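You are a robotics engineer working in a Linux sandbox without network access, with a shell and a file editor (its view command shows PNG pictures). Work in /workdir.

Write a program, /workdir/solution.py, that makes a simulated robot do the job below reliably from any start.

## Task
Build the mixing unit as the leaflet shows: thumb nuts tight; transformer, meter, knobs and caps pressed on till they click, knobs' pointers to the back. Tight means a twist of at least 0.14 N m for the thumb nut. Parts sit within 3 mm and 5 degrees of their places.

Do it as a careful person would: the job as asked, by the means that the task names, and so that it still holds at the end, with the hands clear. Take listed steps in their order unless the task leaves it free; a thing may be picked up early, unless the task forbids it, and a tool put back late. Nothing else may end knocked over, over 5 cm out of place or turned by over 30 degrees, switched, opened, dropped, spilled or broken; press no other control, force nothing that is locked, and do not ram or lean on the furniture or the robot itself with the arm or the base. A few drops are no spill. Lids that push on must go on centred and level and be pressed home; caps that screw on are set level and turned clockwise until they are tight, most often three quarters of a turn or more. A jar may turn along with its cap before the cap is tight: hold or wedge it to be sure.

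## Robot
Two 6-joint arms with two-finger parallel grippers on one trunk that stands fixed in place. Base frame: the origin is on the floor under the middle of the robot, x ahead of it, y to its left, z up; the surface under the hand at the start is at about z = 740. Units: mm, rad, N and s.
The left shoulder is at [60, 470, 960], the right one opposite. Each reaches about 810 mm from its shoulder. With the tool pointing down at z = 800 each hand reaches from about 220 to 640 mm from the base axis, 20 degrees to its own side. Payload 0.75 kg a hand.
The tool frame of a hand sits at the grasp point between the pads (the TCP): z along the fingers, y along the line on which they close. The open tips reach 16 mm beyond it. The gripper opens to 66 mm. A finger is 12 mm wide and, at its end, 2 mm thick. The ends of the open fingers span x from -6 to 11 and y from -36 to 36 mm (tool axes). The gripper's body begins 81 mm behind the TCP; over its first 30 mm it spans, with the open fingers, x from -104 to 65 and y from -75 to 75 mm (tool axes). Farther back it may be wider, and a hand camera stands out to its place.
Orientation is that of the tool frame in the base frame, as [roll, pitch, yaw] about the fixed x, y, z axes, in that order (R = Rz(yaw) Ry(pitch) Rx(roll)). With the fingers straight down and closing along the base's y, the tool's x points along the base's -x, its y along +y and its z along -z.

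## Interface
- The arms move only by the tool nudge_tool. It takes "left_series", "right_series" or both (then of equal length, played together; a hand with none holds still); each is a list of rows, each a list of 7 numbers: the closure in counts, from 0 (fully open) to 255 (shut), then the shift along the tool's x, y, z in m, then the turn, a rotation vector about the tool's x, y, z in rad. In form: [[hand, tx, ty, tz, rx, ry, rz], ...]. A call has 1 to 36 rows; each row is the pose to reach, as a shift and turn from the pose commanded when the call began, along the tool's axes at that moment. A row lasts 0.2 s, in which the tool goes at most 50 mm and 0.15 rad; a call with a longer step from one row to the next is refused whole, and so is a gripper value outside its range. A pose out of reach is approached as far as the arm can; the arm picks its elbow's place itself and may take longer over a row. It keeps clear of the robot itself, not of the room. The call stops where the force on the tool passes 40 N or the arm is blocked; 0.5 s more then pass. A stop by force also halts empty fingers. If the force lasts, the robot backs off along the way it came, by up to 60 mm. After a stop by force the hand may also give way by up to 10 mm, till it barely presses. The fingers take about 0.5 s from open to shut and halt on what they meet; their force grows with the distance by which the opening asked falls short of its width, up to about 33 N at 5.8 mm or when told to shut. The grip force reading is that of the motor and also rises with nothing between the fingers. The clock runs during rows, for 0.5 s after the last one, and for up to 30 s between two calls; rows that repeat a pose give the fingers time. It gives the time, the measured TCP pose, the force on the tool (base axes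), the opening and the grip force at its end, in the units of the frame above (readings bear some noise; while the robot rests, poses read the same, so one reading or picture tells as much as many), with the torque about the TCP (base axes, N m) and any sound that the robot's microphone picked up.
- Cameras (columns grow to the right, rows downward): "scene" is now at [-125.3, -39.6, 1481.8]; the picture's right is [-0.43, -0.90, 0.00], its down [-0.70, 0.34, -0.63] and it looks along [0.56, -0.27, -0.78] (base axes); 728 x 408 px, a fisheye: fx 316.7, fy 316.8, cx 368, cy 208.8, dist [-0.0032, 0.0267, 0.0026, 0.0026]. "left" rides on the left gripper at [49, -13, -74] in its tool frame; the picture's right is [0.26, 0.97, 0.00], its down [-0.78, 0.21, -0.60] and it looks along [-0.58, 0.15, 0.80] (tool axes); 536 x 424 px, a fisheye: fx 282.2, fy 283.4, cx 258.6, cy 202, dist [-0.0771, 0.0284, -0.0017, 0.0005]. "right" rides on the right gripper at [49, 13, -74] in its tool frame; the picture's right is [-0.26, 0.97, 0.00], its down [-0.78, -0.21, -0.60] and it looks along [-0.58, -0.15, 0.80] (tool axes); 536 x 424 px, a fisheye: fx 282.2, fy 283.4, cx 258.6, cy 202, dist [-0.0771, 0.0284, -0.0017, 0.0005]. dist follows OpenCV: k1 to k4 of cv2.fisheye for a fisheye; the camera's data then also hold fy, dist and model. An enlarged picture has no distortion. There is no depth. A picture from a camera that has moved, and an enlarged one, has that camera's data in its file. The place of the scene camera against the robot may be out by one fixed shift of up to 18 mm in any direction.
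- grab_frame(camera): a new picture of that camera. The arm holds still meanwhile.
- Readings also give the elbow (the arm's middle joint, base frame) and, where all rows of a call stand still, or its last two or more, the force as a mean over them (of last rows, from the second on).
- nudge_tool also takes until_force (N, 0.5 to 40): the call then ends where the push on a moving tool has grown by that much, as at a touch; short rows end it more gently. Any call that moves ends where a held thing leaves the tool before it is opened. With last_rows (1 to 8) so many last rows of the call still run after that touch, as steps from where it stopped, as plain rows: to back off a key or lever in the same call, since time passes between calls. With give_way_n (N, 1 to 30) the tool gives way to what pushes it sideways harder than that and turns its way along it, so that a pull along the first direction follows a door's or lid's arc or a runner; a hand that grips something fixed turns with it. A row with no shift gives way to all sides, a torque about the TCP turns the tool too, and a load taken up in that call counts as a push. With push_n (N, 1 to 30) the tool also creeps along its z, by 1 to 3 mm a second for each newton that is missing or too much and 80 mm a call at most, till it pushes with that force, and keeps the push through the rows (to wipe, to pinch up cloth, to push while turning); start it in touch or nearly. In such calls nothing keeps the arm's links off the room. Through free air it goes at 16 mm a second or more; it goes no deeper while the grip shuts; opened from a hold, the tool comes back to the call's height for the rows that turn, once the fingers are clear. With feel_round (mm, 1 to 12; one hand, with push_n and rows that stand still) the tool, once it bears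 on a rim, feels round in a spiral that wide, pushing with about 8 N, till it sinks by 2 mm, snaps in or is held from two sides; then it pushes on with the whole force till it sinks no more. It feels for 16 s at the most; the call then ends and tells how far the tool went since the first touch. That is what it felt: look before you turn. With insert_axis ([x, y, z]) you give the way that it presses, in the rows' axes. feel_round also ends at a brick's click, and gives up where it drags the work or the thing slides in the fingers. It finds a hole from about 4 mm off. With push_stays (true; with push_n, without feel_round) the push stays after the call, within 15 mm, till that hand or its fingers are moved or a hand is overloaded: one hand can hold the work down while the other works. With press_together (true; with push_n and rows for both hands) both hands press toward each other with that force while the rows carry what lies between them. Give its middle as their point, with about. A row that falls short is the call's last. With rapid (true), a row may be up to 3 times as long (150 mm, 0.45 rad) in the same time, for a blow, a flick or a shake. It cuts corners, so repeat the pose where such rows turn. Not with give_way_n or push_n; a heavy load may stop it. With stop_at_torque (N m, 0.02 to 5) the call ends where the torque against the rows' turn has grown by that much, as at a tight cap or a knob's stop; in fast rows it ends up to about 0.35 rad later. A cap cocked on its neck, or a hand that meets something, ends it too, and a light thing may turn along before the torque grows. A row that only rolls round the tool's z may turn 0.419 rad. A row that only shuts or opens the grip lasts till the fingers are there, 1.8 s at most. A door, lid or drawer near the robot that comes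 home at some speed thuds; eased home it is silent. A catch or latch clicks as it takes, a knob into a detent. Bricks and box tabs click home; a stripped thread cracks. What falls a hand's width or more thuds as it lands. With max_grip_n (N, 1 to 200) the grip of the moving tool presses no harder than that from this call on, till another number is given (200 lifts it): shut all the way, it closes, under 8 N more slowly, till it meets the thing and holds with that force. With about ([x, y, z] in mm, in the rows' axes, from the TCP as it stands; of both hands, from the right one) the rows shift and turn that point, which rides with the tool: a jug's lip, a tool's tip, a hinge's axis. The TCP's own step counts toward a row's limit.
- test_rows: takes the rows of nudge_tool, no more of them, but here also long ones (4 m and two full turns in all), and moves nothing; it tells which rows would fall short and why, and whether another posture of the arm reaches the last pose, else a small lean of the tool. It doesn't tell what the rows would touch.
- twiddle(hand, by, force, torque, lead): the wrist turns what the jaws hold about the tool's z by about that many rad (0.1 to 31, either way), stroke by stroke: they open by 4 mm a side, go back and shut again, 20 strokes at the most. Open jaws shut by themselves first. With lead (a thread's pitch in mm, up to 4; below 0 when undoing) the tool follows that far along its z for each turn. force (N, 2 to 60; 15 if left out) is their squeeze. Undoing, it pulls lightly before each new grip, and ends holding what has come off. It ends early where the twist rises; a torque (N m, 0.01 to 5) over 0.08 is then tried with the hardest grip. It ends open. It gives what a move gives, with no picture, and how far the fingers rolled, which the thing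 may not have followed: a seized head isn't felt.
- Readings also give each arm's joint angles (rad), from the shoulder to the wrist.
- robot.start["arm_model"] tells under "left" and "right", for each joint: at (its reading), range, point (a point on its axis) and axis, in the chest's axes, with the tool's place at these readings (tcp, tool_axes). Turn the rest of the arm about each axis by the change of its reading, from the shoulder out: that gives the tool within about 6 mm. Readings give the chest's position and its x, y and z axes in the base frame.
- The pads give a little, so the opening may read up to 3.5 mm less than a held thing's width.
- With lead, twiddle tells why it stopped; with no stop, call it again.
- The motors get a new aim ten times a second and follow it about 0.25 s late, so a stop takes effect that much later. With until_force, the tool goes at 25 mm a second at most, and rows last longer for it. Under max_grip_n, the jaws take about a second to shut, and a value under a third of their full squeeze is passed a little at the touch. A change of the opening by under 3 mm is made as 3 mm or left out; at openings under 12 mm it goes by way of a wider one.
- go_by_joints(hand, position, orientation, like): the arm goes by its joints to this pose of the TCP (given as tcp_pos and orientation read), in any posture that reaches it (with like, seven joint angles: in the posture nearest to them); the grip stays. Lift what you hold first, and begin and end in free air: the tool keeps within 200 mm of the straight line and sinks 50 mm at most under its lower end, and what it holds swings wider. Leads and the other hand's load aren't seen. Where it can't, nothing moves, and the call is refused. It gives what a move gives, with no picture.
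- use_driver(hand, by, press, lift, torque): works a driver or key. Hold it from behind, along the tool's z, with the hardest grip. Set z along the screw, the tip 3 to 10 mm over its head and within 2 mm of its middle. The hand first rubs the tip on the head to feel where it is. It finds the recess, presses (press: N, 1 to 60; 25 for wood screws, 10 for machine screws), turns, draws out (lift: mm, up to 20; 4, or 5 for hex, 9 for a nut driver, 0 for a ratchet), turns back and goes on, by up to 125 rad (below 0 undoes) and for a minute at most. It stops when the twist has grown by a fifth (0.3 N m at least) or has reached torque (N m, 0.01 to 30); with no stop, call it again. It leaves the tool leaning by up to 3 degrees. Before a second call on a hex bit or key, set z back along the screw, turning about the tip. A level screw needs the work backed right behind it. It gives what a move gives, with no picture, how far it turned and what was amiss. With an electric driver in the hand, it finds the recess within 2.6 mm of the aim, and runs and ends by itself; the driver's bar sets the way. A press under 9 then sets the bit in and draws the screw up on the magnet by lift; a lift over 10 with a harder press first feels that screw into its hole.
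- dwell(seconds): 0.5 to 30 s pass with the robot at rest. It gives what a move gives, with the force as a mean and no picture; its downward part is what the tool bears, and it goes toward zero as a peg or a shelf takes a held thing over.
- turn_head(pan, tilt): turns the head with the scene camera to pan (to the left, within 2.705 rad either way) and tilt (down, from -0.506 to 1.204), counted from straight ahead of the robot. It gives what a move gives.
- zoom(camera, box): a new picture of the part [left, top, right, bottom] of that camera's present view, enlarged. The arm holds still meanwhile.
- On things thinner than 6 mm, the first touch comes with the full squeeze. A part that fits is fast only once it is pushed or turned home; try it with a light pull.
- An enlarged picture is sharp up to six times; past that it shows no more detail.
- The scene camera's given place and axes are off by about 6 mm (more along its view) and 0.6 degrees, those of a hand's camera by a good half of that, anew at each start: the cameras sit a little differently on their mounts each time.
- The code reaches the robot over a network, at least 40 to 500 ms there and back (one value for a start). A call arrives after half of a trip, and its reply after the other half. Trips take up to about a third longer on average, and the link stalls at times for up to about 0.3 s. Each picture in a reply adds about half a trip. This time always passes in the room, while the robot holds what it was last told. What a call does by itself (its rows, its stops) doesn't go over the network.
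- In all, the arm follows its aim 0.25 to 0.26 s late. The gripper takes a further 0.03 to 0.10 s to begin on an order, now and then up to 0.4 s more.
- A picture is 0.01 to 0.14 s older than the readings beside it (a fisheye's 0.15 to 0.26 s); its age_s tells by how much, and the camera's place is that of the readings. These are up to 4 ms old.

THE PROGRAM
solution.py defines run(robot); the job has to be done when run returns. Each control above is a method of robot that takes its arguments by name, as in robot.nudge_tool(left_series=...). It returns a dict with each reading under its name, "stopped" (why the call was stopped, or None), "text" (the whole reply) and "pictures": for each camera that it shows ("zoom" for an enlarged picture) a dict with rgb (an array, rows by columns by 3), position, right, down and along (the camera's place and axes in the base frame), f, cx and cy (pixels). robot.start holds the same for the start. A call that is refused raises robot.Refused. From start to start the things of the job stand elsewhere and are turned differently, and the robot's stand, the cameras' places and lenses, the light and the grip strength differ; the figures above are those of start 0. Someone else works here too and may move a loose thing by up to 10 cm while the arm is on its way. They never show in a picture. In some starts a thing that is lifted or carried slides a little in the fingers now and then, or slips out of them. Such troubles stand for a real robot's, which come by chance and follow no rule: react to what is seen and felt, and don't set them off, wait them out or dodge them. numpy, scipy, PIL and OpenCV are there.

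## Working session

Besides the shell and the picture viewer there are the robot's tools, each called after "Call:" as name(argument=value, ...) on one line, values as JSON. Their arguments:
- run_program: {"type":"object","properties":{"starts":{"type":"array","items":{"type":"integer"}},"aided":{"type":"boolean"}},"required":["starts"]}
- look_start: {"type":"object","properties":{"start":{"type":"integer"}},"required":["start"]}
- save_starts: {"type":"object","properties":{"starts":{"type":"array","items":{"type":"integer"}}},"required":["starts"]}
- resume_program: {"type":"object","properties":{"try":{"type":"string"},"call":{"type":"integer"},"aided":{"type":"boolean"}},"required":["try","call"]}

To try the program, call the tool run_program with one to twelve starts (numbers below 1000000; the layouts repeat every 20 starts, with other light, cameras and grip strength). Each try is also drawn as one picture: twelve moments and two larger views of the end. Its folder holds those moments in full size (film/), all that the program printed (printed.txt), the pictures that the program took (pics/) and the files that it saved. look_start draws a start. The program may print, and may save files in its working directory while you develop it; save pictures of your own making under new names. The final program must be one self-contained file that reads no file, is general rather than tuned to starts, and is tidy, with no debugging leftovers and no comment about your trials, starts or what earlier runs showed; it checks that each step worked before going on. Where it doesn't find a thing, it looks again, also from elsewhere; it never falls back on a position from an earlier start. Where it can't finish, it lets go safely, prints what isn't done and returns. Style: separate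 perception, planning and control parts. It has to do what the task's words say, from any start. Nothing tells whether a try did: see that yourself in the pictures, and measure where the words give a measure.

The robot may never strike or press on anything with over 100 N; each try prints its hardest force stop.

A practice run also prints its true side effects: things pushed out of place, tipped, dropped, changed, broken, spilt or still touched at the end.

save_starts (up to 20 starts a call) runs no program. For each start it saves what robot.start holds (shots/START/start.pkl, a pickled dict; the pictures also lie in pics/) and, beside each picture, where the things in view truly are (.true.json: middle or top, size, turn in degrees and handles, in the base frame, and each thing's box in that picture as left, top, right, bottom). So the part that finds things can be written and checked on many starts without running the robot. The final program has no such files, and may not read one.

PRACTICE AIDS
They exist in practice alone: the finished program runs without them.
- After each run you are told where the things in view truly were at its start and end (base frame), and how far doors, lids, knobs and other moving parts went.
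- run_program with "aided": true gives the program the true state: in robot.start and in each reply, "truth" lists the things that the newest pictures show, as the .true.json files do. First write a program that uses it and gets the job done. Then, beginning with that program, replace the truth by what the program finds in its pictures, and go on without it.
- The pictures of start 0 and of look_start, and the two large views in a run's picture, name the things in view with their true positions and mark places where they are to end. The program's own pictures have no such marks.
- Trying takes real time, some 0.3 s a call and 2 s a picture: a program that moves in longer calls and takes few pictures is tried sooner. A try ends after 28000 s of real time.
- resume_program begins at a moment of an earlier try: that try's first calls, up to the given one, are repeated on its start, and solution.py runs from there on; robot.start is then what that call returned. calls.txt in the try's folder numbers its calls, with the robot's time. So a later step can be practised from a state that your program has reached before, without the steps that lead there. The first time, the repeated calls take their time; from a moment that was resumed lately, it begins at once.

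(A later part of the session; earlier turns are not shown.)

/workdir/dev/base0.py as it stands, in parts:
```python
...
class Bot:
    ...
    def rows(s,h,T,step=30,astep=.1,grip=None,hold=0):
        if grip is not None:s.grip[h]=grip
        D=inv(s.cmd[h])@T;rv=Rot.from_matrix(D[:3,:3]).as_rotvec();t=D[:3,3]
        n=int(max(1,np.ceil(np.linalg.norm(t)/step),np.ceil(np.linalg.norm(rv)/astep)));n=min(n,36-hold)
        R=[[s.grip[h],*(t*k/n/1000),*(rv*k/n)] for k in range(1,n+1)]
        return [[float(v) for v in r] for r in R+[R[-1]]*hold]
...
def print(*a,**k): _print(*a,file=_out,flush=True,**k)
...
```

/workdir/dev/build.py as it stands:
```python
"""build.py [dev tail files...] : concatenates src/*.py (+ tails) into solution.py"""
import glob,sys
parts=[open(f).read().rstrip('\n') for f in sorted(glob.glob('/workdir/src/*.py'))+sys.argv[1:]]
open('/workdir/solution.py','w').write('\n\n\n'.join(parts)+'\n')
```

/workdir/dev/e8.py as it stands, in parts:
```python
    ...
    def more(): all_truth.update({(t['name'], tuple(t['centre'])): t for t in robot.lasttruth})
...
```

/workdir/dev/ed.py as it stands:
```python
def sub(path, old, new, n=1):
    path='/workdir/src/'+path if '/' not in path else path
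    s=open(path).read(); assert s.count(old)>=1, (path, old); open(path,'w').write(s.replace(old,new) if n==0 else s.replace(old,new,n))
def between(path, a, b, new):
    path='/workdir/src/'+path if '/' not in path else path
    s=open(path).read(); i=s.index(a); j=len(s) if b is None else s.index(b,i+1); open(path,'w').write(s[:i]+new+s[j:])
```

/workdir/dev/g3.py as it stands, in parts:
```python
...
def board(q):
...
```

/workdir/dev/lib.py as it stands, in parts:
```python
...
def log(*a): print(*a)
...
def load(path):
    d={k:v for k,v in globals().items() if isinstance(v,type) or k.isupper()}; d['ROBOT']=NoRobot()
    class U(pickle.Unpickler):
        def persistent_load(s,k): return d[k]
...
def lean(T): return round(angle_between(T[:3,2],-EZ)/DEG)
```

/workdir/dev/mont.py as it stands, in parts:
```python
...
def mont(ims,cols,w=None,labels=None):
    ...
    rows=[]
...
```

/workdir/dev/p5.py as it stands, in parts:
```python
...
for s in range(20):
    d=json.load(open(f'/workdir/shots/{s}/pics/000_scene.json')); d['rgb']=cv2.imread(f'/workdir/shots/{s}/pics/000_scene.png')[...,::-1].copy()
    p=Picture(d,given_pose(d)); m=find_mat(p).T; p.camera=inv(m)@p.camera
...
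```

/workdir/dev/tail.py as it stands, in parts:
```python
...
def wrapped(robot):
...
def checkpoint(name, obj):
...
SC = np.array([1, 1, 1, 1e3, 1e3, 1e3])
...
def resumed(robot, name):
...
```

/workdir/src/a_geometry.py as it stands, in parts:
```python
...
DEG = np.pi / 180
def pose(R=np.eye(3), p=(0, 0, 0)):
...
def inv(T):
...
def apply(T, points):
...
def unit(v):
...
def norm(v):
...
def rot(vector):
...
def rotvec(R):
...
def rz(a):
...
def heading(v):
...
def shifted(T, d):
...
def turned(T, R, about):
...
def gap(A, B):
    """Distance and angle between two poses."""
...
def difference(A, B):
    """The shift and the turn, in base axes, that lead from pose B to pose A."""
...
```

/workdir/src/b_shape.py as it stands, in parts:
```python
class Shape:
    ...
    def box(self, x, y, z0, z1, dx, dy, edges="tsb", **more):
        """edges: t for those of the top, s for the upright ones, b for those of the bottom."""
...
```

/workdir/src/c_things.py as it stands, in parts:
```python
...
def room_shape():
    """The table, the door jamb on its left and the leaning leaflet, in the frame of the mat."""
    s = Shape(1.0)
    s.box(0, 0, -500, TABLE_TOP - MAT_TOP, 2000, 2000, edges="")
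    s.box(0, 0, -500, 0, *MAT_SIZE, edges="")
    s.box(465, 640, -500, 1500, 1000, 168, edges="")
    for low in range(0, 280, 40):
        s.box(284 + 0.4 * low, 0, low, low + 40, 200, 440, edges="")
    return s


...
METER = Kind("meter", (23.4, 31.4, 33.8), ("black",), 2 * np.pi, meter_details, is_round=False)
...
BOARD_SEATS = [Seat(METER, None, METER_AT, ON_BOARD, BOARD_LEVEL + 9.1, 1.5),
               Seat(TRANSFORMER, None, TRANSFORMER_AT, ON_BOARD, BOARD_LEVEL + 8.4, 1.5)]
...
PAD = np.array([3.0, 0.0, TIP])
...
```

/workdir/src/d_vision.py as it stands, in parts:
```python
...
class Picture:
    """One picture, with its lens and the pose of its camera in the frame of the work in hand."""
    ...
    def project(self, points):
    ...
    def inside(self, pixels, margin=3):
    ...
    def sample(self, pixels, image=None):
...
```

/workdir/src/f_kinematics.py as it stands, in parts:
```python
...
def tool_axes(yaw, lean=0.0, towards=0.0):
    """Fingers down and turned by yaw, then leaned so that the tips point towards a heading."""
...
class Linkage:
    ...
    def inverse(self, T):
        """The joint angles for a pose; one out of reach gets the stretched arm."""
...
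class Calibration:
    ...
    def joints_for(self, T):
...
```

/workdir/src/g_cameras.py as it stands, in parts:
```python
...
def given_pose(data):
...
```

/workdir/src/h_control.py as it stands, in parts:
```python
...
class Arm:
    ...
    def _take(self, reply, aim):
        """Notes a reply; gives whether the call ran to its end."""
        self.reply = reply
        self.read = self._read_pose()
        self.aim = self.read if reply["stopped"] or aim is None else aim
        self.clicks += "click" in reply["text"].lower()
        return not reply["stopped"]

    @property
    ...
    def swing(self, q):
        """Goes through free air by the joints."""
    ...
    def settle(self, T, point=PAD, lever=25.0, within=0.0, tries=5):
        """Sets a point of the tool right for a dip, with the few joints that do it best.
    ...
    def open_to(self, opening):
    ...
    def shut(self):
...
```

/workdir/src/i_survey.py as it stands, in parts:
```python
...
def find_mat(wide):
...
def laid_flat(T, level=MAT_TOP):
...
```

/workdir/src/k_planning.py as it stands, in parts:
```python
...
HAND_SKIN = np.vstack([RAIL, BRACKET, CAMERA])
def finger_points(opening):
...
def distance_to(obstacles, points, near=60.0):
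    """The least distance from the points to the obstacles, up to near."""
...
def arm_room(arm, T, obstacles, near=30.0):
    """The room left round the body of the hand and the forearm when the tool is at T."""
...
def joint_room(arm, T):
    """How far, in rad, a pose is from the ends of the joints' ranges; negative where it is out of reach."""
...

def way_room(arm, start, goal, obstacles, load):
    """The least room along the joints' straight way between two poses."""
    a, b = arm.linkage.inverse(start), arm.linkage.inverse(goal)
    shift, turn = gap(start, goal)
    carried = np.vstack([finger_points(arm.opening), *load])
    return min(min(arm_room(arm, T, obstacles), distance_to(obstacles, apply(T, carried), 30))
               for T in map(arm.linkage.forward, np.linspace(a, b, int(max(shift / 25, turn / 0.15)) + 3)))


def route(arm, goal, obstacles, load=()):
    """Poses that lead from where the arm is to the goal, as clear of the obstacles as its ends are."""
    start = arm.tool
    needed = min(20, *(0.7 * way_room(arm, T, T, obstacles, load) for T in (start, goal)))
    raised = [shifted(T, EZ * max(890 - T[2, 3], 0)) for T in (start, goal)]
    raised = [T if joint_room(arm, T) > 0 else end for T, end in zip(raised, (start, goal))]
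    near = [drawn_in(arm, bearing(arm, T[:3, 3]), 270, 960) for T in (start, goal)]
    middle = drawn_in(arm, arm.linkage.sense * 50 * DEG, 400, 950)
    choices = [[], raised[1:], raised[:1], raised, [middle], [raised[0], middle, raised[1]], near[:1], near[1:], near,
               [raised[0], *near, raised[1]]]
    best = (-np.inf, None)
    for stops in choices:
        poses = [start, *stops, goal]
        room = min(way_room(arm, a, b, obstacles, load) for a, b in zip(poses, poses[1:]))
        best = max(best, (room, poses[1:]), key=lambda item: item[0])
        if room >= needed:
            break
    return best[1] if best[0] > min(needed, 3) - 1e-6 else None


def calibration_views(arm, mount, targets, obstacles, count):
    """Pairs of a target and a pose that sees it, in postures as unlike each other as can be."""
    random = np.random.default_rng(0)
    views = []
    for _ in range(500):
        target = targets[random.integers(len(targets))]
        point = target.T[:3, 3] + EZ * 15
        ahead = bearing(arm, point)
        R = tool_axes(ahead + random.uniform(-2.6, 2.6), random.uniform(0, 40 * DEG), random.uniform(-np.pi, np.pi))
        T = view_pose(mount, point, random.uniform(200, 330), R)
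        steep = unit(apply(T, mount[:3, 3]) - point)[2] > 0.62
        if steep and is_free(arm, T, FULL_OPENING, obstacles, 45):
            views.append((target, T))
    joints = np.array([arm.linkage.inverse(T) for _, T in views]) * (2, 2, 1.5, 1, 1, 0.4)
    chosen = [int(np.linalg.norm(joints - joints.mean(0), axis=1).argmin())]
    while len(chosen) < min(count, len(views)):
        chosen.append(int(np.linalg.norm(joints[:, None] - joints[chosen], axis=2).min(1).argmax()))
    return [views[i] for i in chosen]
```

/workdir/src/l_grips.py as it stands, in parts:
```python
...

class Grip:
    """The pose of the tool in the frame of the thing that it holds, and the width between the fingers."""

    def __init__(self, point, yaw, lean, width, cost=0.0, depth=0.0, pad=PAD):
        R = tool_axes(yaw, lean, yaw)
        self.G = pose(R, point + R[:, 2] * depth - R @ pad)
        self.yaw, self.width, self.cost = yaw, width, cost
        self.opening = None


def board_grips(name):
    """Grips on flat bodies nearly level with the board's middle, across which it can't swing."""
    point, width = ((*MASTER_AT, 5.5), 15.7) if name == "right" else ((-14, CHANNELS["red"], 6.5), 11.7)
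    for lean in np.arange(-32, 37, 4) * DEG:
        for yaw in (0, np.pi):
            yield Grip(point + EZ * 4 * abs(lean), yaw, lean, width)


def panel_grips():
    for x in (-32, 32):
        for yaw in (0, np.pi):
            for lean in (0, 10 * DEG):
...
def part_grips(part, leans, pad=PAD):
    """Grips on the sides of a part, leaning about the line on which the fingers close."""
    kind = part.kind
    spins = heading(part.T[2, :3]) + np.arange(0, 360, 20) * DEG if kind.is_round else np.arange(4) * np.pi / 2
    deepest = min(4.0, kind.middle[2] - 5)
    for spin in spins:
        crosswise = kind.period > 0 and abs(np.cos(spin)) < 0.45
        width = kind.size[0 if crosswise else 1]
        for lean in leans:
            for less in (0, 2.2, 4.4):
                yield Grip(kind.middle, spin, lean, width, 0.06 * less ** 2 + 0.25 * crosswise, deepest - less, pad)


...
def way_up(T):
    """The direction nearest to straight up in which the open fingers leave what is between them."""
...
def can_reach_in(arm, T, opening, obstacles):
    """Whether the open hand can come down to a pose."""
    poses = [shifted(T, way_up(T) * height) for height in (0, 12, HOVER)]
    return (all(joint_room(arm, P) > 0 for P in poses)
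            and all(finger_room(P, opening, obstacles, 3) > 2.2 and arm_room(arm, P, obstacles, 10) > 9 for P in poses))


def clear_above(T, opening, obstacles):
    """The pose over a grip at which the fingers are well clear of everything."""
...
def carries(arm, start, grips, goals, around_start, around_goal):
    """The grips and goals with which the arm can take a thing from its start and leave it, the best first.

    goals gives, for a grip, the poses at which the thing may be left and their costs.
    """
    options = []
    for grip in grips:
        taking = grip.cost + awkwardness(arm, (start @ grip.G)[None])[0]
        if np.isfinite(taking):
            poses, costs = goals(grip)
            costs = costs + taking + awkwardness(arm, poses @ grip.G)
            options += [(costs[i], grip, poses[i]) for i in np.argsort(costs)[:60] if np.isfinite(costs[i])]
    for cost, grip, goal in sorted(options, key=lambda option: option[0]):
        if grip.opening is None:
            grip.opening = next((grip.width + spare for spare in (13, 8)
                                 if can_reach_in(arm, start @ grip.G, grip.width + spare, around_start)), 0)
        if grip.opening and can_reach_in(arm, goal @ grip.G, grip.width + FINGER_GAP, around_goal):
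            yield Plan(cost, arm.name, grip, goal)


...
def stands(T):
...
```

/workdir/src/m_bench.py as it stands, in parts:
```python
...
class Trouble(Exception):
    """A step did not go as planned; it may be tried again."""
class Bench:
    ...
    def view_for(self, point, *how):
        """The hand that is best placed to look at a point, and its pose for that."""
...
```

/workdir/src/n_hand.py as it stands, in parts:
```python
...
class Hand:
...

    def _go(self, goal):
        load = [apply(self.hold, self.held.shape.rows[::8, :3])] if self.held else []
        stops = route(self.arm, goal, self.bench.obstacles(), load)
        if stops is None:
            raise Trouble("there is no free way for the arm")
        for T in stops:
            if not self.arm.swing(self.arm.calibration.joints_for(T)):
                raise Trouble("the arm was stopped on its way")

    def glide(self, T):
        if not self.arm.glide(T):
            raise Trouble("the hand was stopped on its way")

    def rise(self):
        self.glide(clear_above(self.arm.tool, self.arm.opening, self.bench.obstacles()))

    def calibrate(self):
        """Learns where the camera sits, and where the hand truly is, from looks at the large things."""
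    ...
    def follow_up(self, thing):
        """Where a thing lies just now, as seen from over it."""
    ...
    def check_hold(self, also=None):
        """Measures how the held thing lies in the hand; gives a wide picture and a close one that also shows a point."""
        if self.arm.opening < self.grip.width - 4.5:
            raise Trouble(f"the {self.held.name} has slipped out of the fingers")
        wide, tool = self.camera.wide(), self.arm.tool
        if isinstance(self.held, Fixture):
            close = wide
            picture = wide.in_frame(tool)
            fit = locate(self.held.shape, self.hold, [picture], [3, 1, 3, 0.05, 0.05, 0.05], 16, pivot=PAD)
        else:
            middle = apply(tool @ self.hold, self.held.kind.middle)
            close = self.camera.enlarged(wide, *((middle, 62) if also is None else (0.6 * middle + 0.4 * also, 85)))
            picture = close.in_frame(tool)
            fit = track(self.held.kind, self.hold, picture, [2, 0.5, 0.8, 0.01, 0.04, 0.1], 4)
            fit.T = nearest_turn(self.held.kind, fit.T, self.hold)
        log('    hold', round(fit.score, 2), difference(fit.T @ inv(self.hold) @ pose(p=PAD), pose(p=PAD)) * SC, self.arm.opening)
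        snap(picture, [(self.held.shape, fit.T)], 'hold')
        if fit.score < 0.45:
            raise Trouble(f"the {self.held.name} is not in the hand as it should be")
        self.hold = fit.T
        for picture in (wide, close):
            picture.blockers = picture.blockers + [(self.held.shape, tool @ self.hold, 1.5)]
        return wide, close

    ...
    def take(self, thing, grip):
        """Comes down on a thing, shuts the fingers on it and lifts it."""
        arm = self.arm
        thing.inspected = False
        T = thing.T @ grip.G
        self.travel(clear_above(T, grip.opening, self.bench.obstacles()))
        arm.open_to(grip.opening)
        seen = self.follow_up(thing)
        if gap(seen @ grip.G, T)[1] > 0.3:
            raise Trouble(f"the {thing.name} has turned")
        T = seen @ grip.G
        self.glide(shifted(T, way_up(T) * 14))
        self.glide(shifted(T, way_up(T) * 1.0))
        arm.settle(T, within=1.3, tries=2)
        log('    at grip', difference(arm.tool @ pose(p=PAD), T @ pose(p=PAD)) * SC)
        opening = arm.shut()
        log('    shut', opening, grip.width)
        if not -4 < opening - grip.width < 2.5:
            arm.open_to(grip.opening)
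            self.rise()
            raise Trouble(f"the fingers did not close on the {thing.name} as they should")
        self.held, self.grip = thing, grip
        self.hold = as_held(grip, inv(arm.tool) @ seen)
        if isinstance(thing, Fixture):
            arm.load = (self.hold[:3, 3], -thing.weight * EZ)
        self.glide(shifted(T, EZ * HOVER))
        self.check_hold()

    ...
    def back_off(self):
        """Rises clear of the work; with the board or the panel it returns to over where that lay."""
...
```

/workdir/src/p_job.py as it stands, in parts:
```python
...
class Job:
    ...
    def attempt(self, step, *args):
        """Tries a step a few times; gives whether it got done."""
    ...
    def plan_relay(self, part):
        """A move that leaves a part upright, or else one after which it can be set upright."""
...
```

View /tmp/r31.png

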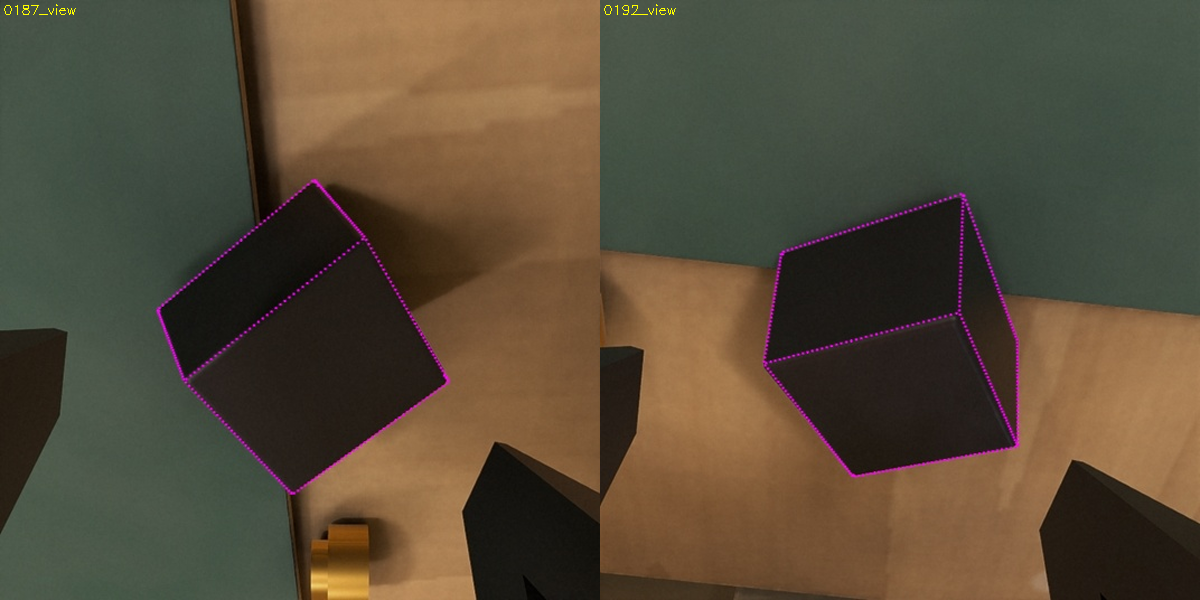

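```bash
cd /workdir && python3 - <<'EOF'
exec(open('/workdir/dev/ed.py').read())
between('l_grips.py','class Grip','def board_grips','''class Grip:
    """The pose G of the tool in the frame of the thing that it holds, the pose in which it comes to it, and the width."""

    def __init__(self, point, yaw, lean, width, cost=0.0, depth=0.0, pad=PAD):
        R = tool_axes(yaw, lean, yaw)
        self.G = self.coming = pose(R, point + R[:, 2] * depth - R @ pad)
        self.yaw, self.width, self.cost = yaw, width, cost
        self.opening = None

    def variants(self, up):
        """The grip itself and, where its fingers would close aslant, one that comes more level and rights the thing."""
        yield self
        line = self.G[:3, 1]
        if 4 * DEG < abs(np.arcsin(line @ up)) < 30 * DEG:
            other = copy.copy(self)
            turn = unit(np.cross(up, line)) * np.clip(np.arcsin(line @ up), -13 * DEG, 13 * DEG)
            other.coming, other.cost = turned(self.G, rot(turn), apply(self.G, PAD)), self.cost + 0.4
            yield other


''')
sub('l_grips.py','''                yield Grip(kind.middle, spin, lean, width, 0.06 * less ** 2 + 0.25 * crosswise, deepest - less, pad)
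''','''                cost = 0.06 * less ** 2 + 0.25 * crosswise
                yield from Grip(kind.middle, spin, lean, width, cost, deepest - less, pad).variants(part.T[2, :3])
''')
sub('l_grips.py','(start @ grip.G)[None]','(start @ grip.coming)[None]')
sub('l_grips.py','can_reach_in(arm, start @ grip.G,','can_reach_in(arm, start @ grip.coming,')
sub('n_hand.py','T = thing.T @ grip.G\n','T = thing.T @ grip.coming\n')
sub('n_hand.py','gap(seen @ grip.G, T)','gap(seen @ grip.coming, T)')
sub('n_hand.py','T = seen @ grip.G\n','T = seen @ grip.coming\n')
sub('n_hand.py','[2, 0.5, 0.8, 0.01, 0.04, 0.1], 4)','[2, 0.5, 0.8, 0.02, 0.04, 0.1], 4)')
EOF
cat > dev/p6.py <<'EOF'
exec(open('/workdir/dev/lib.py').read())
j=load('018_start106/board.ck'); b=j.bench
part=[p for p in b.parts if p.kind is METER][0]
for n in range(3):
    t=time.time(); p=j.plan_relay(part); print(p.hand,p.cost,lean(part.T@p.grip.coming),lean(p.goal@p.grip.G),p.goal[:3,2:].T,time.time()-t)
    part.T=p.goal
    if stands(p.goal): break
EOF
python3 dev/p6.py
cat > dev/e13.py <<'EOF'
TRIES = 2
def run(robot):
    robot = wrapped(robot); j = resumed(robot, 'board'); j.troubled = False; b = j.bench
    try:
        b.right.back_off()
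        for seat in BOARD_SEATS:
            assert j.attempt(j.press_on, seat); checkpoint(seat.kind.name, j)
    except Exception:
        log(traceback.format_exc())
EOF
python3 dev/build.py dev/tail.py dev/e13.py
```

```text
left 3.0597752323770413 9 50 [[ -0.03  -0.24   0.97]
 [321.78  48.07 750.54]] 0.12999272346496582
```

Call:
resume_program(try="018_start106", call=182, aided=true)

```text
start 106: the program ran to its end; ended at 304 s after 29 calls; force stops 1, the hardest at 40 N; side effects: none; picture: runs/020_start106/film.png
truly, at the start (base frame, mm): circuit board middle [534.0, -43.0, 771.0], turned -90.0 degrees; mixing unit panel middle [529.0, -648.0, 766.0], turned -90.0 degrees; copper transformer middle [296.0, -14.0, 760.0], turned 95.0 degrees; level meter middle [445.0, 99.0, 758.0], turned -153.0 degrees; gain knob middle [270.0, -790.0, 750.0], turned 113.0 degrees; fader cap middle [379.0, -658.0, 755.0], turned -107.0 degrees; thumb nut middle [424.0, -54.0, 754.0], turned 115.0 degrees; gain knob middle [389.0, -533.0, 756.0], turned -98.0 degrees; fader cap middle [404.0, -776.0, 755.0], turned 10.0 degrees; thumb nut middle [510.0, 103.0, 750.0], turned 178.0 degrees; gain knob middle [303.0, -677.0, 756.0], turned 69.0 degrees; fader cap middle [384.0, -727.0, 755.0], turned -124.0 degrees; thumb nut middle [372.0, -57.0, 754.0], turned -65.0 degrees; gain knob middle [340.0, -604.0, 756.0], turned -128.0 degrees; fader cap middle [294.0, -544.0, 755.0], turned 129.0 degrees; thumb nut middle [381.0, 52.0, 754.0], turned 46.0 degrees
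truly, at the end (base frame, mm): circuit board middle [467.0, -388.0, 783.0], turned -87.0 degrees; mixing unit panel middle [530.0, -650.0, 766.0], turned -90.0 degrees; copper transformer middle [296.0, -14.0, 760.0], turned 95.0 degrees; level meter middle [466.0, 102.0, 757.0], turned -157.0 degrees; gain knob middle [270.0, -790.0, 750.0], turned 113.0 degrees; fader cap middle [379.0, -658.0, 755.0], turned -107.0 degrees; thumb nut middle [424.0, -54.0, 754.0], turned 115.0 degrees; fader cap middle [404.0, -776.0, 755.0], turned 10.0 degrees; thumb nut middle [510.0, 103.0, 750.0], turned 178.0 degrees; gain knob middle [303.0, -677.0, 756.0], turned 69.0 degrees; fader cap middle [384.0, -727.0, 755.0], turned -124.0 degrees; thumb nut middle [372.0, -57.0, 754.0], turned -65.0 degrees; gain knob middle [340.0, -604.0, 756.0], turned -128.0 degrees; fader cap middle [294.0, -544.0, 755.0], turned 129.0 degrees; thumb nut middle [381.0, 52.0, 754.0], turned 46.0 degrees; master knob middle [386.0, -176.0, 756.0], turned 62.0 degrees
truly, parts that move: teal mailer front wall turns from 90 (shut) to 0 (open) degrees: 0 at the start, 0 to 0 on the way, 0 at the end
Trouble: the arm was stopped on its way.
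Trouble: the fingers did not close on the meter as they should.
```

```bash
cd /workdir && cut -c1-260 $(ls -d runs/*/ | tail -1)out.txt | grep -v settle
```

```text
[185 3s]    >> go_by_joints stopped (left hand): the force on the tool passed its limit at 40 N (the readings are from after the stop); the commanded pose is now the measured one
[185 3s] TROUBLE the arm was stopped on its way
[191 7s]    refound case 0.84 [-0.14 -0.2  -0.02  0.04  0.07  1.4 ]
[191 7s]    refound panel 0.87 [ 0.7  -1.58 -0.03  0.07  0.05  7.34]
[191 12s] parts [('red fader cap', [383.0, -656.0, 756.0], 0), ('blue gain knob', [345.0, -602.0, 756.0], 0), ('green gain knob', [307.0, -674.0, 757.0], 0), ('blue fader cap', [299.0, -541.0, 756.0], 2), ('yellow gain knob', [394.0, -531.0, 757.0], 0), ('mast
[195 17s]     view left ('meter', 0.93, array([453.5, 100.5, 757.3]), 73, 0, 0)
[199 21s]     view left ('meter', 0.89, array([452.2, 100. , 756.5]), 106, 44, 0)
[199 22s] relay meter left 5.44 [19, 0] [377.7    0.31 759.7 ] 6.123233995736766e-17
[204 26s]     track 0.81 [  1.29   0.41   1.34 -35.45   0.11   0.76]
[205 27s]    >> nudge_tool the left forearm leant on something, up to 5 N
[206 30s]    >> nudge_tool the left forearm leant on something, up to 9 N
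[207 32s]    >> nudge_tool the left forearm leant on something, up to 9 N
[208 34s]    >> nudge_tool the left forearm leant on something, up to 10 N
[208 34s]     at grip [ -2.24 -11.83  16.64 -15.55 -28.15 -26.22]
[209 35s]    >> nudge_tool the left forearm leant on something, up to 21 N | stopped in row 1 (left hand): the arm was blocked (hand on something outside); the commanded pose is now the measured one
[209 35s]     shut 0.0 31.4
[211 37s] TROUBLE the fingers did not close on the meter as they should
[211 37s] Traceback (most recent call last):
  File "solution.py", line 2460, in run
    assert j.attempt(j.press_on, seat); checkpoint(seat.kind.name, j)
           ~~~~~~~~~^^^^^^^^^^^^^^^^^^
AssertionError
```

```bash
cd /workdir/runs/020_start106 && ls film; sed -n 183,186p calls.txt; sed -n 203,210p calls.txt; python3 /workdir/dev/mont.py /tmp/r32.png 2 760 film/01*.png film/02*.png film/09*.png film/10*.png
```

```text
00_263s.png
01_263s.png
02_272s.png
03_272s.png
04_272s.png
05_272s.png
06_291s.png
07_291s.png
08_291s.png
09_291s.png
10_304s.png
11_304s.png
183 265.1 s nudge_tool
184 268.0 s go_by_joints
185 270.1 s go_by_joints
186 271.9 s go_by_joints
203 292.5 s grab_frame
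204 292.6 s zoom
205 294.7 s nudge_tool
206 296.4 s nudge_tool
207 298.0 s nudge_tool
208 299.6 s nudge_tool
209 300.4 s nudge_tool
210 301.8 s nudge_tool
```

View /tmp/r32.png

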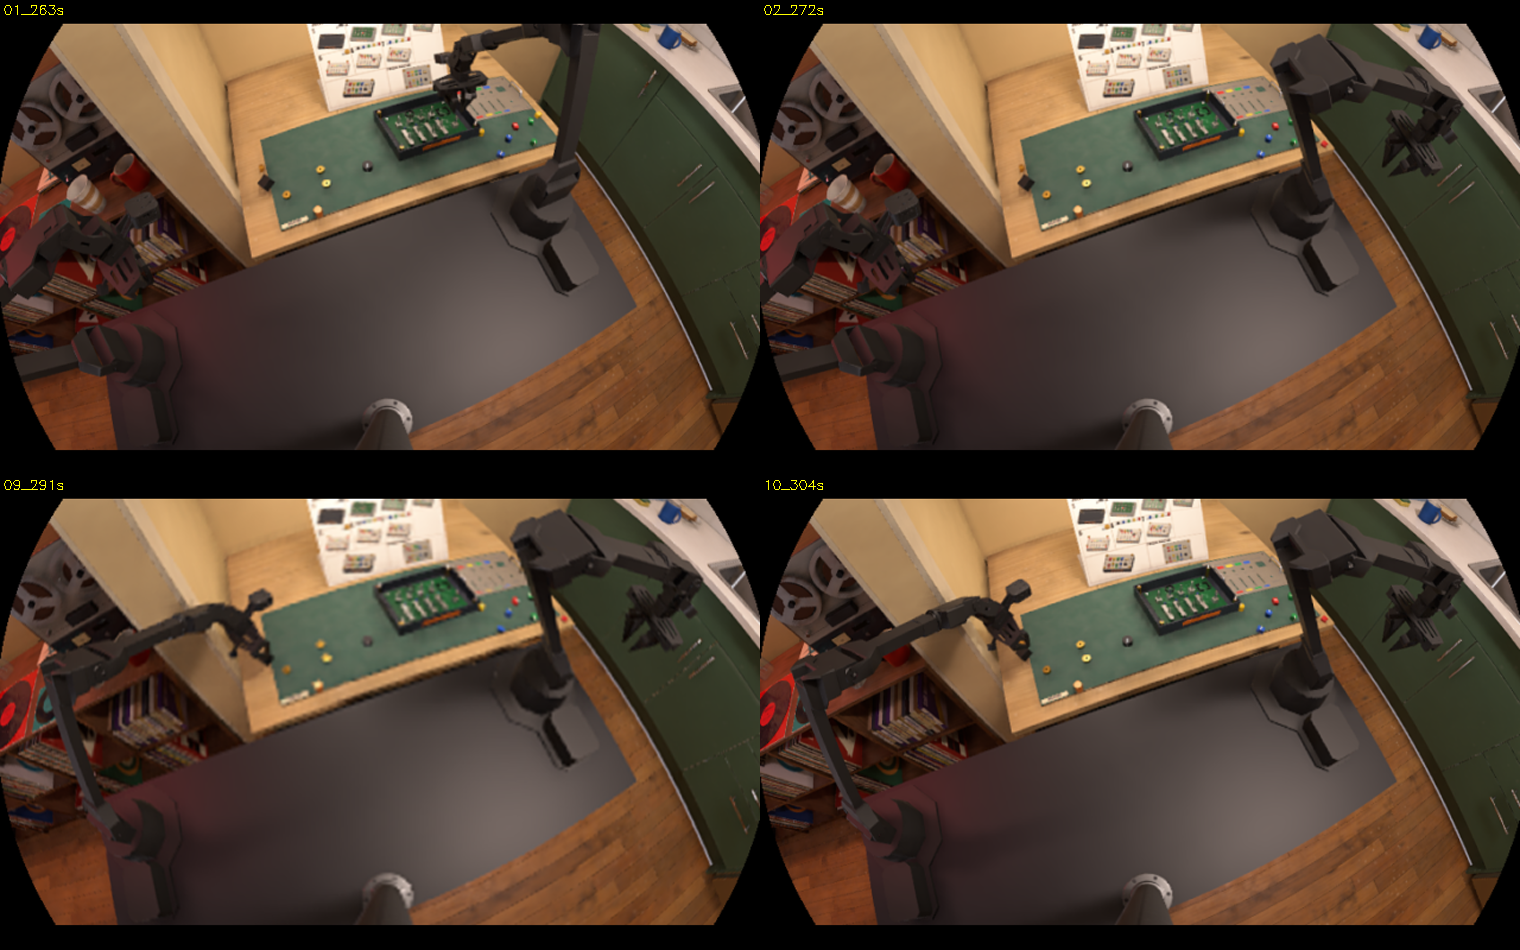

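```bash
cd /workdir/dev && cat > p8.py <<'EOF'
exec(open('/workdir/dev/lib.py').read())
ims=[];acc=[]
xs=np.arange(-260,140,1.);ys=np.arange(450,850,1.)
keep=[]
for s in range(20):
    d=json.load(open(f'/workdir/shots/{s}/pics/000_scene.json')); d['rgb']=cv2.imread(f'/workdir/shots/{s}/pics/000_scene.png')[...,::-1].copy()
    p=Picture(d,given_pose(d)); m=find_mat(p).T; m=laid_flat(m,m[2,3]); p.camera=inv(m)@p.camera; e=p.camera[:3,3]
    az=np.arange(5,60,.1)*DEG; el=np.arange(-75,0,.25)[::-1]*DEG
    A,E=np.meshgrid(az[::-1],el); P=e+500*np.dstack([np.cos(A)*np.cos(E),np.sin(A)*np.cos(E),np.sin(E)])
    px=p.project(P); im=p.sample(px)*p.inside(px)[...,None]
    g=np.linalg.norm(np.diff(np.sqrt(im+10),axis=1),axis=2); ok=p.inside(px)[:,1:]&p.inside(px)[:,:-1]
    prof=np.array([np.percentile(g[ok[:,i],i],60) if ok[:,i].sum()>30 else 0 for i in range(g.shape[1])])
    X,Y=np.meshgrid(xs,ys); b=np.arctan2(Y-e[1],X-e[0]); acc.append(np.interp(b,az[:-1]+.05*DEG,np.minimum(prof[::-1],.25)))
    im=im.clip(0,255).astype(np.uint8)[...,::-1].copy()
    for x,y in ((-35,556),(-35,724)):
        u=int((60-heading((x-e[0],y-e[1]))/DEG)*10); cv2.line(im,(u,0),(u,300),(255,0,255),1)
    ims.append(im); print(s,e.round())
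a=np.mean(acc,0); a=(255*(a-a.min())/np.ptp(a)).astype(np.uint8); a=cv2.cvtColor(cv2.resize(a.T[::-1,::-1],None,fx=1.5,fy=1.5),cv2.COLOR_GRAY2BGR)
for v in range(0,400,50):
    cv2.putText(a,f'y{850-v}',(int(v*1.5),12),0,.4,(0,255,255),1); cv2.putText(a,f'x{140-v}',(0,int(v*1.5)+25),0,.4,(0,255,255),1); cv2.line(a,(int(v*1.5),0),(int(v*1.5),600),(90,0,90),1); cv2.line(a,(0,int(v*1.5)),(600,int(v*1.5)),(90,0,90),1)
m=mont([ims[i] for i in (0,6,5,15,11,14)],2,450,[0,6,5,15,11,14]); o=np.zeros((max(600,m.shape[0]),1500,3),np.uint8); o[:600,:600]=a; o[:m.shape[0],600:]=m
cv2.imwrite('/tmp/r33.png',o)
EOF
python3 p8.py | tr '\n' ' '
```

```text
0 [-579.  316.  727.] 1 [-581.  261.  718.] 2 [-635.  225.  723.] 3 [-610.  175.  713.] 4 [-592.  185.  750.] 5 [-649.  210.  708.] 6 [-619.  322.  702.] 7 [-601.  248.  741.] 8 [-558.  231.  757.] 9 [-602.  239.  707.] 10 [-580.  199.  737.] 11 [-561.  181.  708.] 12 [-589.  283.  745.] 13 [-615.  209.  703.] 14 [-659.  249.  727.] 15 [-568.  123.  748.] 16 [-647.  185.  737.] 17 [-615.  313.  710.] 18 [-595.  232.  705.] 19 [-619.  189.  714.] 
```

View /tmp/r33.png

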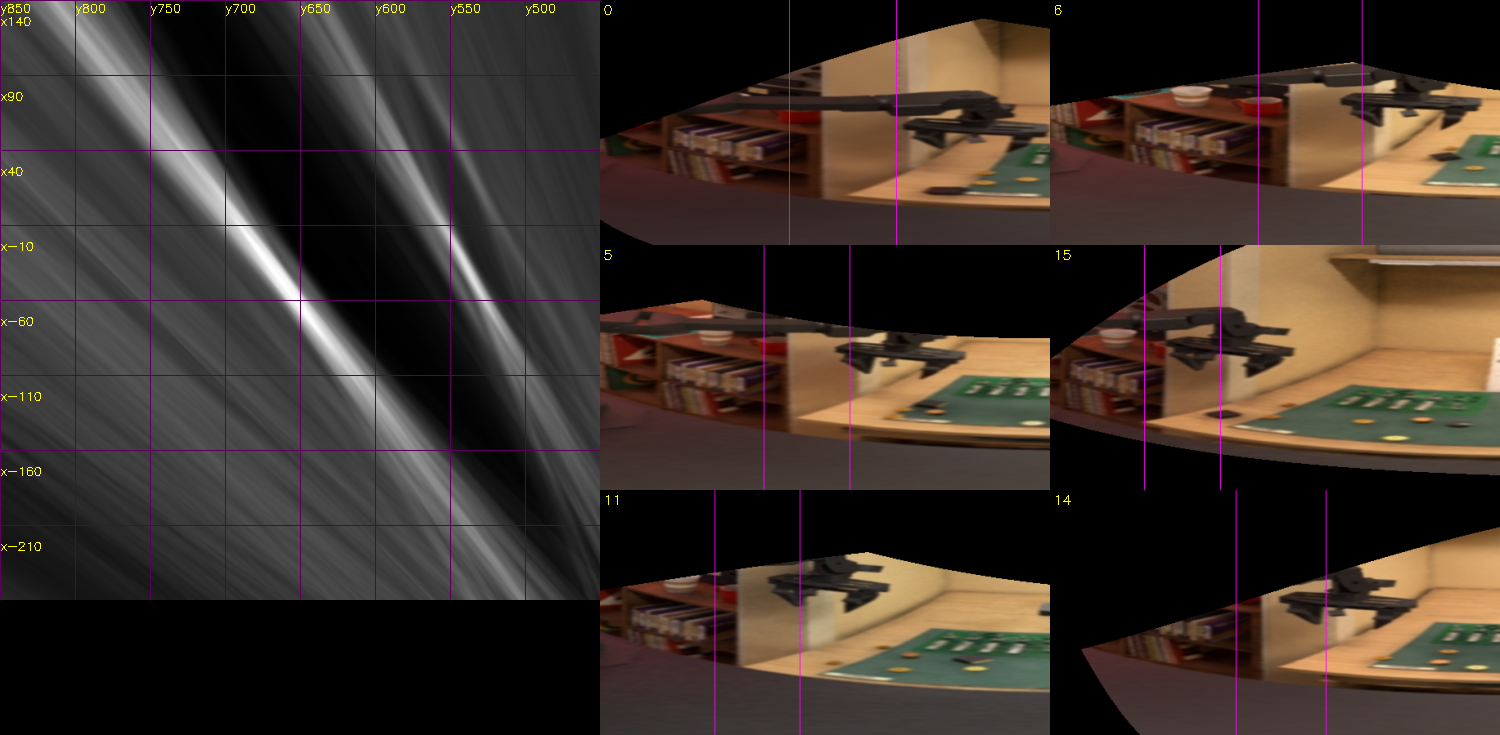

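```bash
cd /workdir && python3 - <<'EOF'
exec(open('/workdir/dev/ed.py').read())
sub('c_things.py','s.box(465, 640, -500, 1500, 1000, 168, edges="")','s.box(462, 618, -500, 1500, 1000, 160, edges="")')
sub('h_control.py','''        return not reply["stopped"]
''','''        return not reply["stopped"] and "leant on" not in reply["text"]
''')
sub('h_control.py','gives whether the call ran to its end.','gives whether the call ran freely to its end.')
sub('k_planning.py','''def route(arm, goal, obstacles, load=()):
    """Poses that lead from where the arm is to the goal, as clear of the obstacles as its ends are."""
    start = arm.tool
''','''def roomier(arm, T, obstacles):
    """The pose itself where the arm has room to swing; else one close by that leaves it more."""
    if arm_room(arm, T, obstacles) >= 28:
        return T
    poses = [shifted(T, rz(towards) @ (36, 0, 15)) for towards in np.arange(8) * np.pi / 4]
    return max((P for P in poses if joint_room(arm, P) > 0), key=lambda P: arm_room(arm, P, obstacles, 60), default=T)


def route(arm, goal, obstacles, load=()):
    """Poses that lead from where the arm is to the goal, as clear of the obstacles as its ends are."""
    start = arm.tool
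''')
sub('k_planning.py','needed = min(20, *(0.7','needed = min(25, *(0.75')
sub('k_planning.py','''    return min(min(arm_room(arm, T, obstacles), distance_to(obstacles, apply(T, carried), 30))''','''    return min(min(arm_room(arm, T, obstacles, 35), distance_to(obstacles, apply(T, carried), 35))''')
between('n_hand.py','    def _go(self','    def glide(','''    def _go(self, goal):
        """Swings by the joints where there is room for that, and glides where it is tight."""
        arm, obstacles = self.arm, self.bench.obstacles()
        here = arm.tool
        start, end = roomier(arm, here, obstacles), roomier(arm, goal, obstacles)
        if start is not here:
            self.glide(start)
        stops = route(arm, end, obstacles, [apply(self.hold, self.held.shape.rows[::8, :3])] if self.held else [])
        if stops is None:
            raise Trouble("there is no free way for the arm")
        for T in stops:
            if not arm.swing(arm.calibration.joints_for(T)):
                raise Trouble("the arm was stopped on its way")
        if end is not goal:
            self.glide(goal)

''')
between('n_hand.py','''        seen = self.follow_up(thing)''','''        self.held, self.grip = thing, grip''','''        planned = thing.T
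        seen = self.follow_up(thing)
        T = shifted(turned(T, rz(rotvec(seen @ inv(planned))[2]), apply(T, PAD)), apply(seen @ grip.coming, PAD) - apply(T, PAD))
        if gap(seen, planned)[1] > 0.3 or arm_room(arm, T, self.bench.obstacles()) < 7:
            raise Trouble(f"the {thing.name} does not lie as it seemed to")
        self.glide(shifted(T, way_up(T) * 14))
        self.glide(shifted(T, way_up(T) * 1.0))
        arm.settle(T, within=1.3, tries=2)
        log('    at grip', difference(arm.tool @ pose(p=PAD), T @ pose(p=PAD)) * SC)
        if norm(apply(arm.tool, PAD) - apply(T, PAD)) > 4.5 or not -4 < arm.shut() - grip.width < 2.5:
            log('    shut', arm.opening, grip.width)
            arm.open_to(grip.opening)
            self.rise()
            raise Trouble(f"the fingers did not close on the {thing.name} as they should")
''')
sub('l_grips.py','arm_room(arm, P, obstacles, 10) > 9','arm_room(arm, P, obstacles, 13) > 12')
EOF
python3 dev/p6.py; cd dev;  export OMP_NUM_THREADS=1 OPENBLAS_NUM_THREADS=1 && (python3 p3.py 0 1 2 3 4 5 6 7 8 9 > /tmp/a.txt 2>&1 & python3 p3.py 10 11 12 13 14 15 16 17 18 19 > /tmp/b.txt 2>&1; wait; cat /tmp/a.txt /tmp/b.txt)
```

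```text
left 3.0597752323770413 9 50 [[ -0.03  -0.24   0.97]
 [321.78  48.07 750.54]] 0.11245059967041016
0 B[534. -43.] 4 mr:l22/0L,l26/50 ('P', 0, 0) tt:l0/0 tt:l0/0 tt:l0/0 gb:r34/42 fp:fit12 4s
1 B[534.  57.] case-18 20 mr:l34/42 tr:l20/20L,l41/35,fit12 ('P', 0, 0) tt:l0/0 tt:l0/0 tt:l26/50 gb:r34/42 5s
2 B[584.  57.] case-69 near 8 mr:l20/20L,r26/50 tr:l0/14 ('P', 0, 0) tt:l0/0 tt:l0/0 mb:fit12 fp:r26/50 ? 4s
3 B[534. 107.] case-60 near 16 mr:l41/35 tr:l0/0L,l32/50,fit12 ('P', 0, 0) tt:l0/0 tt:l0/0 tt:l0/0 tt:l0/0 6s
4 B[534.  57.] case-18 20 mr:l34/42 tr:l0/0L,l32/50 ('P', 0, 0) tt:l0/0 tt:l0/0 5s
5 B[584. 107.] case-111 near 20 mr:l15/15L,r26/50 tr:l12/12 ('P', 0, 0) tt:l0/0 tt:l0/0 tt:l0/0 4s
6 B[534. -43.] 4 mr:l3/20L,l34/42,fit12 ('P', 0, 0) tt:l0/0 tt:l20/0L,l26/50 gb:r37/35 5s
7 B[534.   7.] 12 mr:l34/42 tr:fit12 ('P', 0, 0) tt:l0/0 tt:l0/0 2s
8 B[534.  57.] case-18 20 mr:l41/35,fit12 tr:l0/0 ('P', 0, 0) tt:l0/0 tt:l0/0 tt:l14/12 fp:r13/10 5s
9 B[534.  57.] case-18 20 mr:l26/50 tr:l12/12 ('P', 0, 0) tt:l12/12 tt:l0/0 tt:l24/10 4s
10 B[534. 107.] case-60 near 16 mr:l0/0L,l26/50 tr:fit12 ('P', 0, 0) tt:l0/0 tt:l0/0 tt:l0/0 tt:l0/0 4s
11 B[484. 107.] case-9 20 mr:l34/42 tr:l0/0 ('P', 0, 0) tt:l0/0 tt:l0/0 tt:l0/0L,l32/50 tt:l30/12 gb:r52/28 fp:fit12 fp:fit12 6s
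12 B[534. -43.] 4 mr:l27/35 ('P', 0, 0) tt:l0/0L,l39/42 fp:fit12 4s
13 B[534.  57.] case-18 20 mr:r26/50 tr:l0/0 ('P', 0, 0) tt:l0/0 tt:l0/0 tt:l0/0 4s
14 B[584.   7.] case-36 16 mr:r20/20L,l41/35 tr:fit12 ('P', 0, 0) tt:r26/50 tt:l0/0 tt:l0/0 fp:r4/28 3s
15 B[534. 157.] case-111 near 20 mr:l0/0L,l41/35 tr:l0/0 ('P', 0, 0) tt:l0/0 tt:l0/0 tt:l0/0 tt:l0/0L,l32/50 7s
16 B[584.  57.] case-69 near 16 mr:l34/42 tr:l12/12 ('P', 0, 0) tt:l0/0 tt:l12/12 tt:l0/0 fp:r34/42 fp:r0/0L,r34/42 4s
17 B[534. -43.] 4 mr:r41/35 ('P', 0, 0) 1s
18 B[534.  57.] case-18 20 mr:l34/42 tr:l0/0 ('P', 0, 0) tt:l0/0 tt:l34/42 tt:l26/50 3s
19 B[534. 107.] case-60 near 16 mr:l29/28 tr:fit12 ('P', 0, 0) tt:l0/0 tt:l0/0 tt:l0/0 tt:l0/0 gb:r34/42 4s
```

```bash
cd /workdir && cat > dev/p6.py <<'EOF'
exec(open('/workdir/dev/lib.py').read())
j=load('018_start106/board.ck'); b=j.bench
part=[p for p in b.parts if p.kind is METER][0]; arm=b.left.arm; ob=b.obstacles()
print(part.T, part.inspected)
hand,T=b.view_for(part.centre,None,138.,32*DEG); print(hand.name,T)
p=j.plan_relay(part); T2=clear_above(part.T@p.grip.coming,p.grip.opening,ob)
for goal in (T,T2):
    a,c=arm.linkage.inverse(arm.tool),arm.linkage.inverse(goal); print(a,c)
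    print([ (round(arm_room(arm,P,ob,80)),round(distance_to(ob,apply(P,HAND_SKIN),80))) for P in map(arm.linkage.forward,np.linspace(a,c,15))])
    print(len(route(arm,goal,ob)))
EOF
python3 dev/p6.py; ls runs/020_start106/pics | head -8; sed -n 183,196p runs/020_start106/calls.txt
```

```text
[[ -0.04   0.88   0.48 444.15]
 [ -0.35   0.43  -0.83 113.21]
 [ -0.94  -0.2    0.29 754.64]
 [  0.     0.     0.     1.  ]] False
left [[ -0.76   0.63   0.2  435.21]
 [  0.65   0.76   0.07  91.72]
 [ -0.1    0.18  -0.98 819.76]
 [  0.     0.     0.     1.  ]]
[ 1.04 -0.58  2.29  0.    1.42 -0.01] [ 0.86  0.73  1.28 -0.22  1.07  0.27]
[(80, 80), (80, 80), (80, 80), (80, 80), (80, 80), (80, 80), (80, 80), (67, 67), (47, 47), (33, 33), (30, 30), (26, 26), (19, 19), (24, 24), (30, 30)]
1
[ 1.04 -0.58  2.29  0.    1.42 -0.01] [ 0.78  0.98  0.83 -0.05  1.48 -0.32]
[(80, 80), (80, 80), (80, 80), (80, 80), (80, 80), (80, 80), (65, 65), (48, 48), (35, 35), (21, 21), (26, 26), (37, 37), (33, 33), (33, 36), (24, 37)]
1
215_right.json
215_right.png
220_scene.json
220_scene.png
221_zoom.json
221_zoom.png
222_zoom.json
222_zoom.png
183 265.1 s nudge_tool
184 268.0 s go_by_joints
185 270.1 s go_by_joints
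186 271.9 s go_by_joints
187 272.0 s grab_frame
188 272.1 s zoom
189 272.3 s zoom
190 272.5 s zoom
191 272.6 s zoom
192 280.1 s go_by_joints
193 282.5 s nudge_tool
194 282.5 s grab_frame
195 282.6 s zoom
196 286.0 s go_by_joints
```

```bash
cd /workdir && python3 - <<'EOF'
exec(open('/workdir/dev/ed.py').read())
between('k_planning.py','def way_room','def roomier','''def way_room(arm, start, goal, obstacles, load):
    """The least room for the arm, and for the fingers with their load, along the joints' straight way."""
    a, b = arm.linkage.inverse(start), arm.linkage.inverse(goal)
    shift, turn = gap(start, goal)
    carried = np.vstack([finger_points(arm.opening), *load])
    return np.min([(arm_room(arm, T, obstacles, 40), distance_to(obstacles, apply(T, carried), 30))
                   for T in map(arm.linkage.forward, np.linspace(a, b, int(max(shift / 20, turn / 0.15)) + 3))], 0)


''')
between('k_planning.py','    needed = min(25','    raised = [shifted','''    needed = np.minimum(*(way_room(arm, T, T, obstacles, load) for T in (start, goal))) * (0.85, 0.7)
''')
between('k_planning.py','    best = (-np.inf, None)','def calibration_views','''    best = (-8.0, None)
    for stops in choices:
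        poses = [start, *stops, goal]
        room = np.min([way_room(arm, a, b, obstacles, load) for a, b in zip(poses, poses[1:])], 0)
        if (room > np.minimum(needed, 4) - 1e-6).all():
            best = max(best, ((room - needed).min(), poses[1:]), key=lambda item: item[0])
        if best[0] >= 0:
            break
    return best[1]


''')
sub('k_planning.py','best = (-8.0, None)','best = (-np.inf, None)')
EOF
python3 dev/p6.py | tail -6; python3 dev/build.py dev/tail.py dev/e13.py
```

```text
[ 1.04 -0.58  2.29  0.    1.42 -0.01] [ 0.86  0.73  1.28 -0.22  1.07  0.27]
[(80, 80), (80, 80), (80, 80), (80, 80), (80, 80), (80, 80), (80, 80), (67, 67), (47, 47), (33, 33), (30, 30), (26, 26), (19, 19), (24, 24), (30, 30)]
2
[ 1.04 -0.58  2.29  0.    1.42 -0.01] [ 0.78  0.98  0.83 -0.05  1.48 -0.32]
[(80, 80), (80, 80), (80, 80), (80, 80), (80, 80), (80, 80), (65, 65), (48, 48), (35, 35), (21, 21), (26, 26), (37, 37), (33, 33), (33, 36), (24, 37)]
1
```

Call:
resume_program(try="018_start106", call=182, aided=true)

```text
start 106: the program ran to its end; ended at 583 s after 268 calls; force stops 0; side effects: none; picture: runs/021_start106/film.png
truly, at the start (base frame, mm): circuit board middle [534.0, -43.0, 771.0], turned -90.0 degrees; mixing unit panel middle [529.0, -648.0, 766.0], turned -90.0 degrees; copper transformer middle [296.0, -14.0, 760.0], turned 95.0 degrees; level meter middle [445.0, 99.0, 758.0], turned -153.0 degrees; gain knob middle [270.0, -790.0, 750.0], turned 113.0 degrees; fader cap middle [379.0, -658.0, 755.0], turned -107.0 degrees; thumb nut middle [424.0, -54.0, 754.0], turned 115.0 degrees; gain knob middle [389.0, -533.0, 756.0], turned -98.0 degrees; fader cap middle [404.0, -776.0, 755.0], turned 10.0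 degrees; thumb nut middle [510.0, 103.0, 750.0], turned 178.0 degrees; gain knob middle [303.0, -677.0, 756.0], turned 69.0 degrees; fader cap middle [384.0, -727.0, 755.0], turned -124.0 degrees; thumb nut middle [372.0, -57.0, 754.0], turned -65.0 degrees; gain knob middle [340.0, -604.0, 756.0], turned -128.0 degrees; fader cap middle [294.0, -544.0, 755.0], turned 129.0 degrees; thumb nut middle [381.0, 52.0, 754.0], turned 46.0 degrees
truly, at the end (base frame, mm): circuit board middle [467.0, -387.0, 783.0], turned -88.0 degrees; mixing unit panel middle [530.0, -650.0, 766.0], turned -90.0 degrees; copper transformer middle [524.0, -359.0, 774.0], turned 36.0 degrees; level meter middle [498.0, -460.0, 779.0], turned -88.0 degrees; fader cap middle [379.0, -658.0, 755.0], turned -107.0 degrees; thumb nut middle [424.0, -54.0, 754.0], turned 115.0 degrees; thumb nut middle [510.0, 103.0, 750.0], turned 178.0 degrees; gain knob middle [303.0, -677.0, 756.0], turned 69.0 degrees; fader cap middle [384.0, -727.0, 755.0], turned -124.0 degrees; thumb nut middle [372.0, -57.0, 754.0], turned -65.0 degrees; gain knob middle [340.0, -604.0, 756.0], turned -128.0 degrees; fader cap middle [294.0, -544.0, 755.0], turned 129.0 degrees; thumb nut middle [381.0, 52.0, 754.0], turned 46.0 degrees; master knob middle [386.0, -176.0, 756.0], turned 62.0 degrees; mixing unit case middle [467.0, -388.0, 776.0], turned -88.0 degrees; kit board middle [459.0, -348.0, 744.0], turned -90.0 degrees
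truly, parts that move: teal mailer front wall turns from 90 (shut) to 0 (open) degrees: 0 at the start, 0 to 0 on the way, 0 at the end
```

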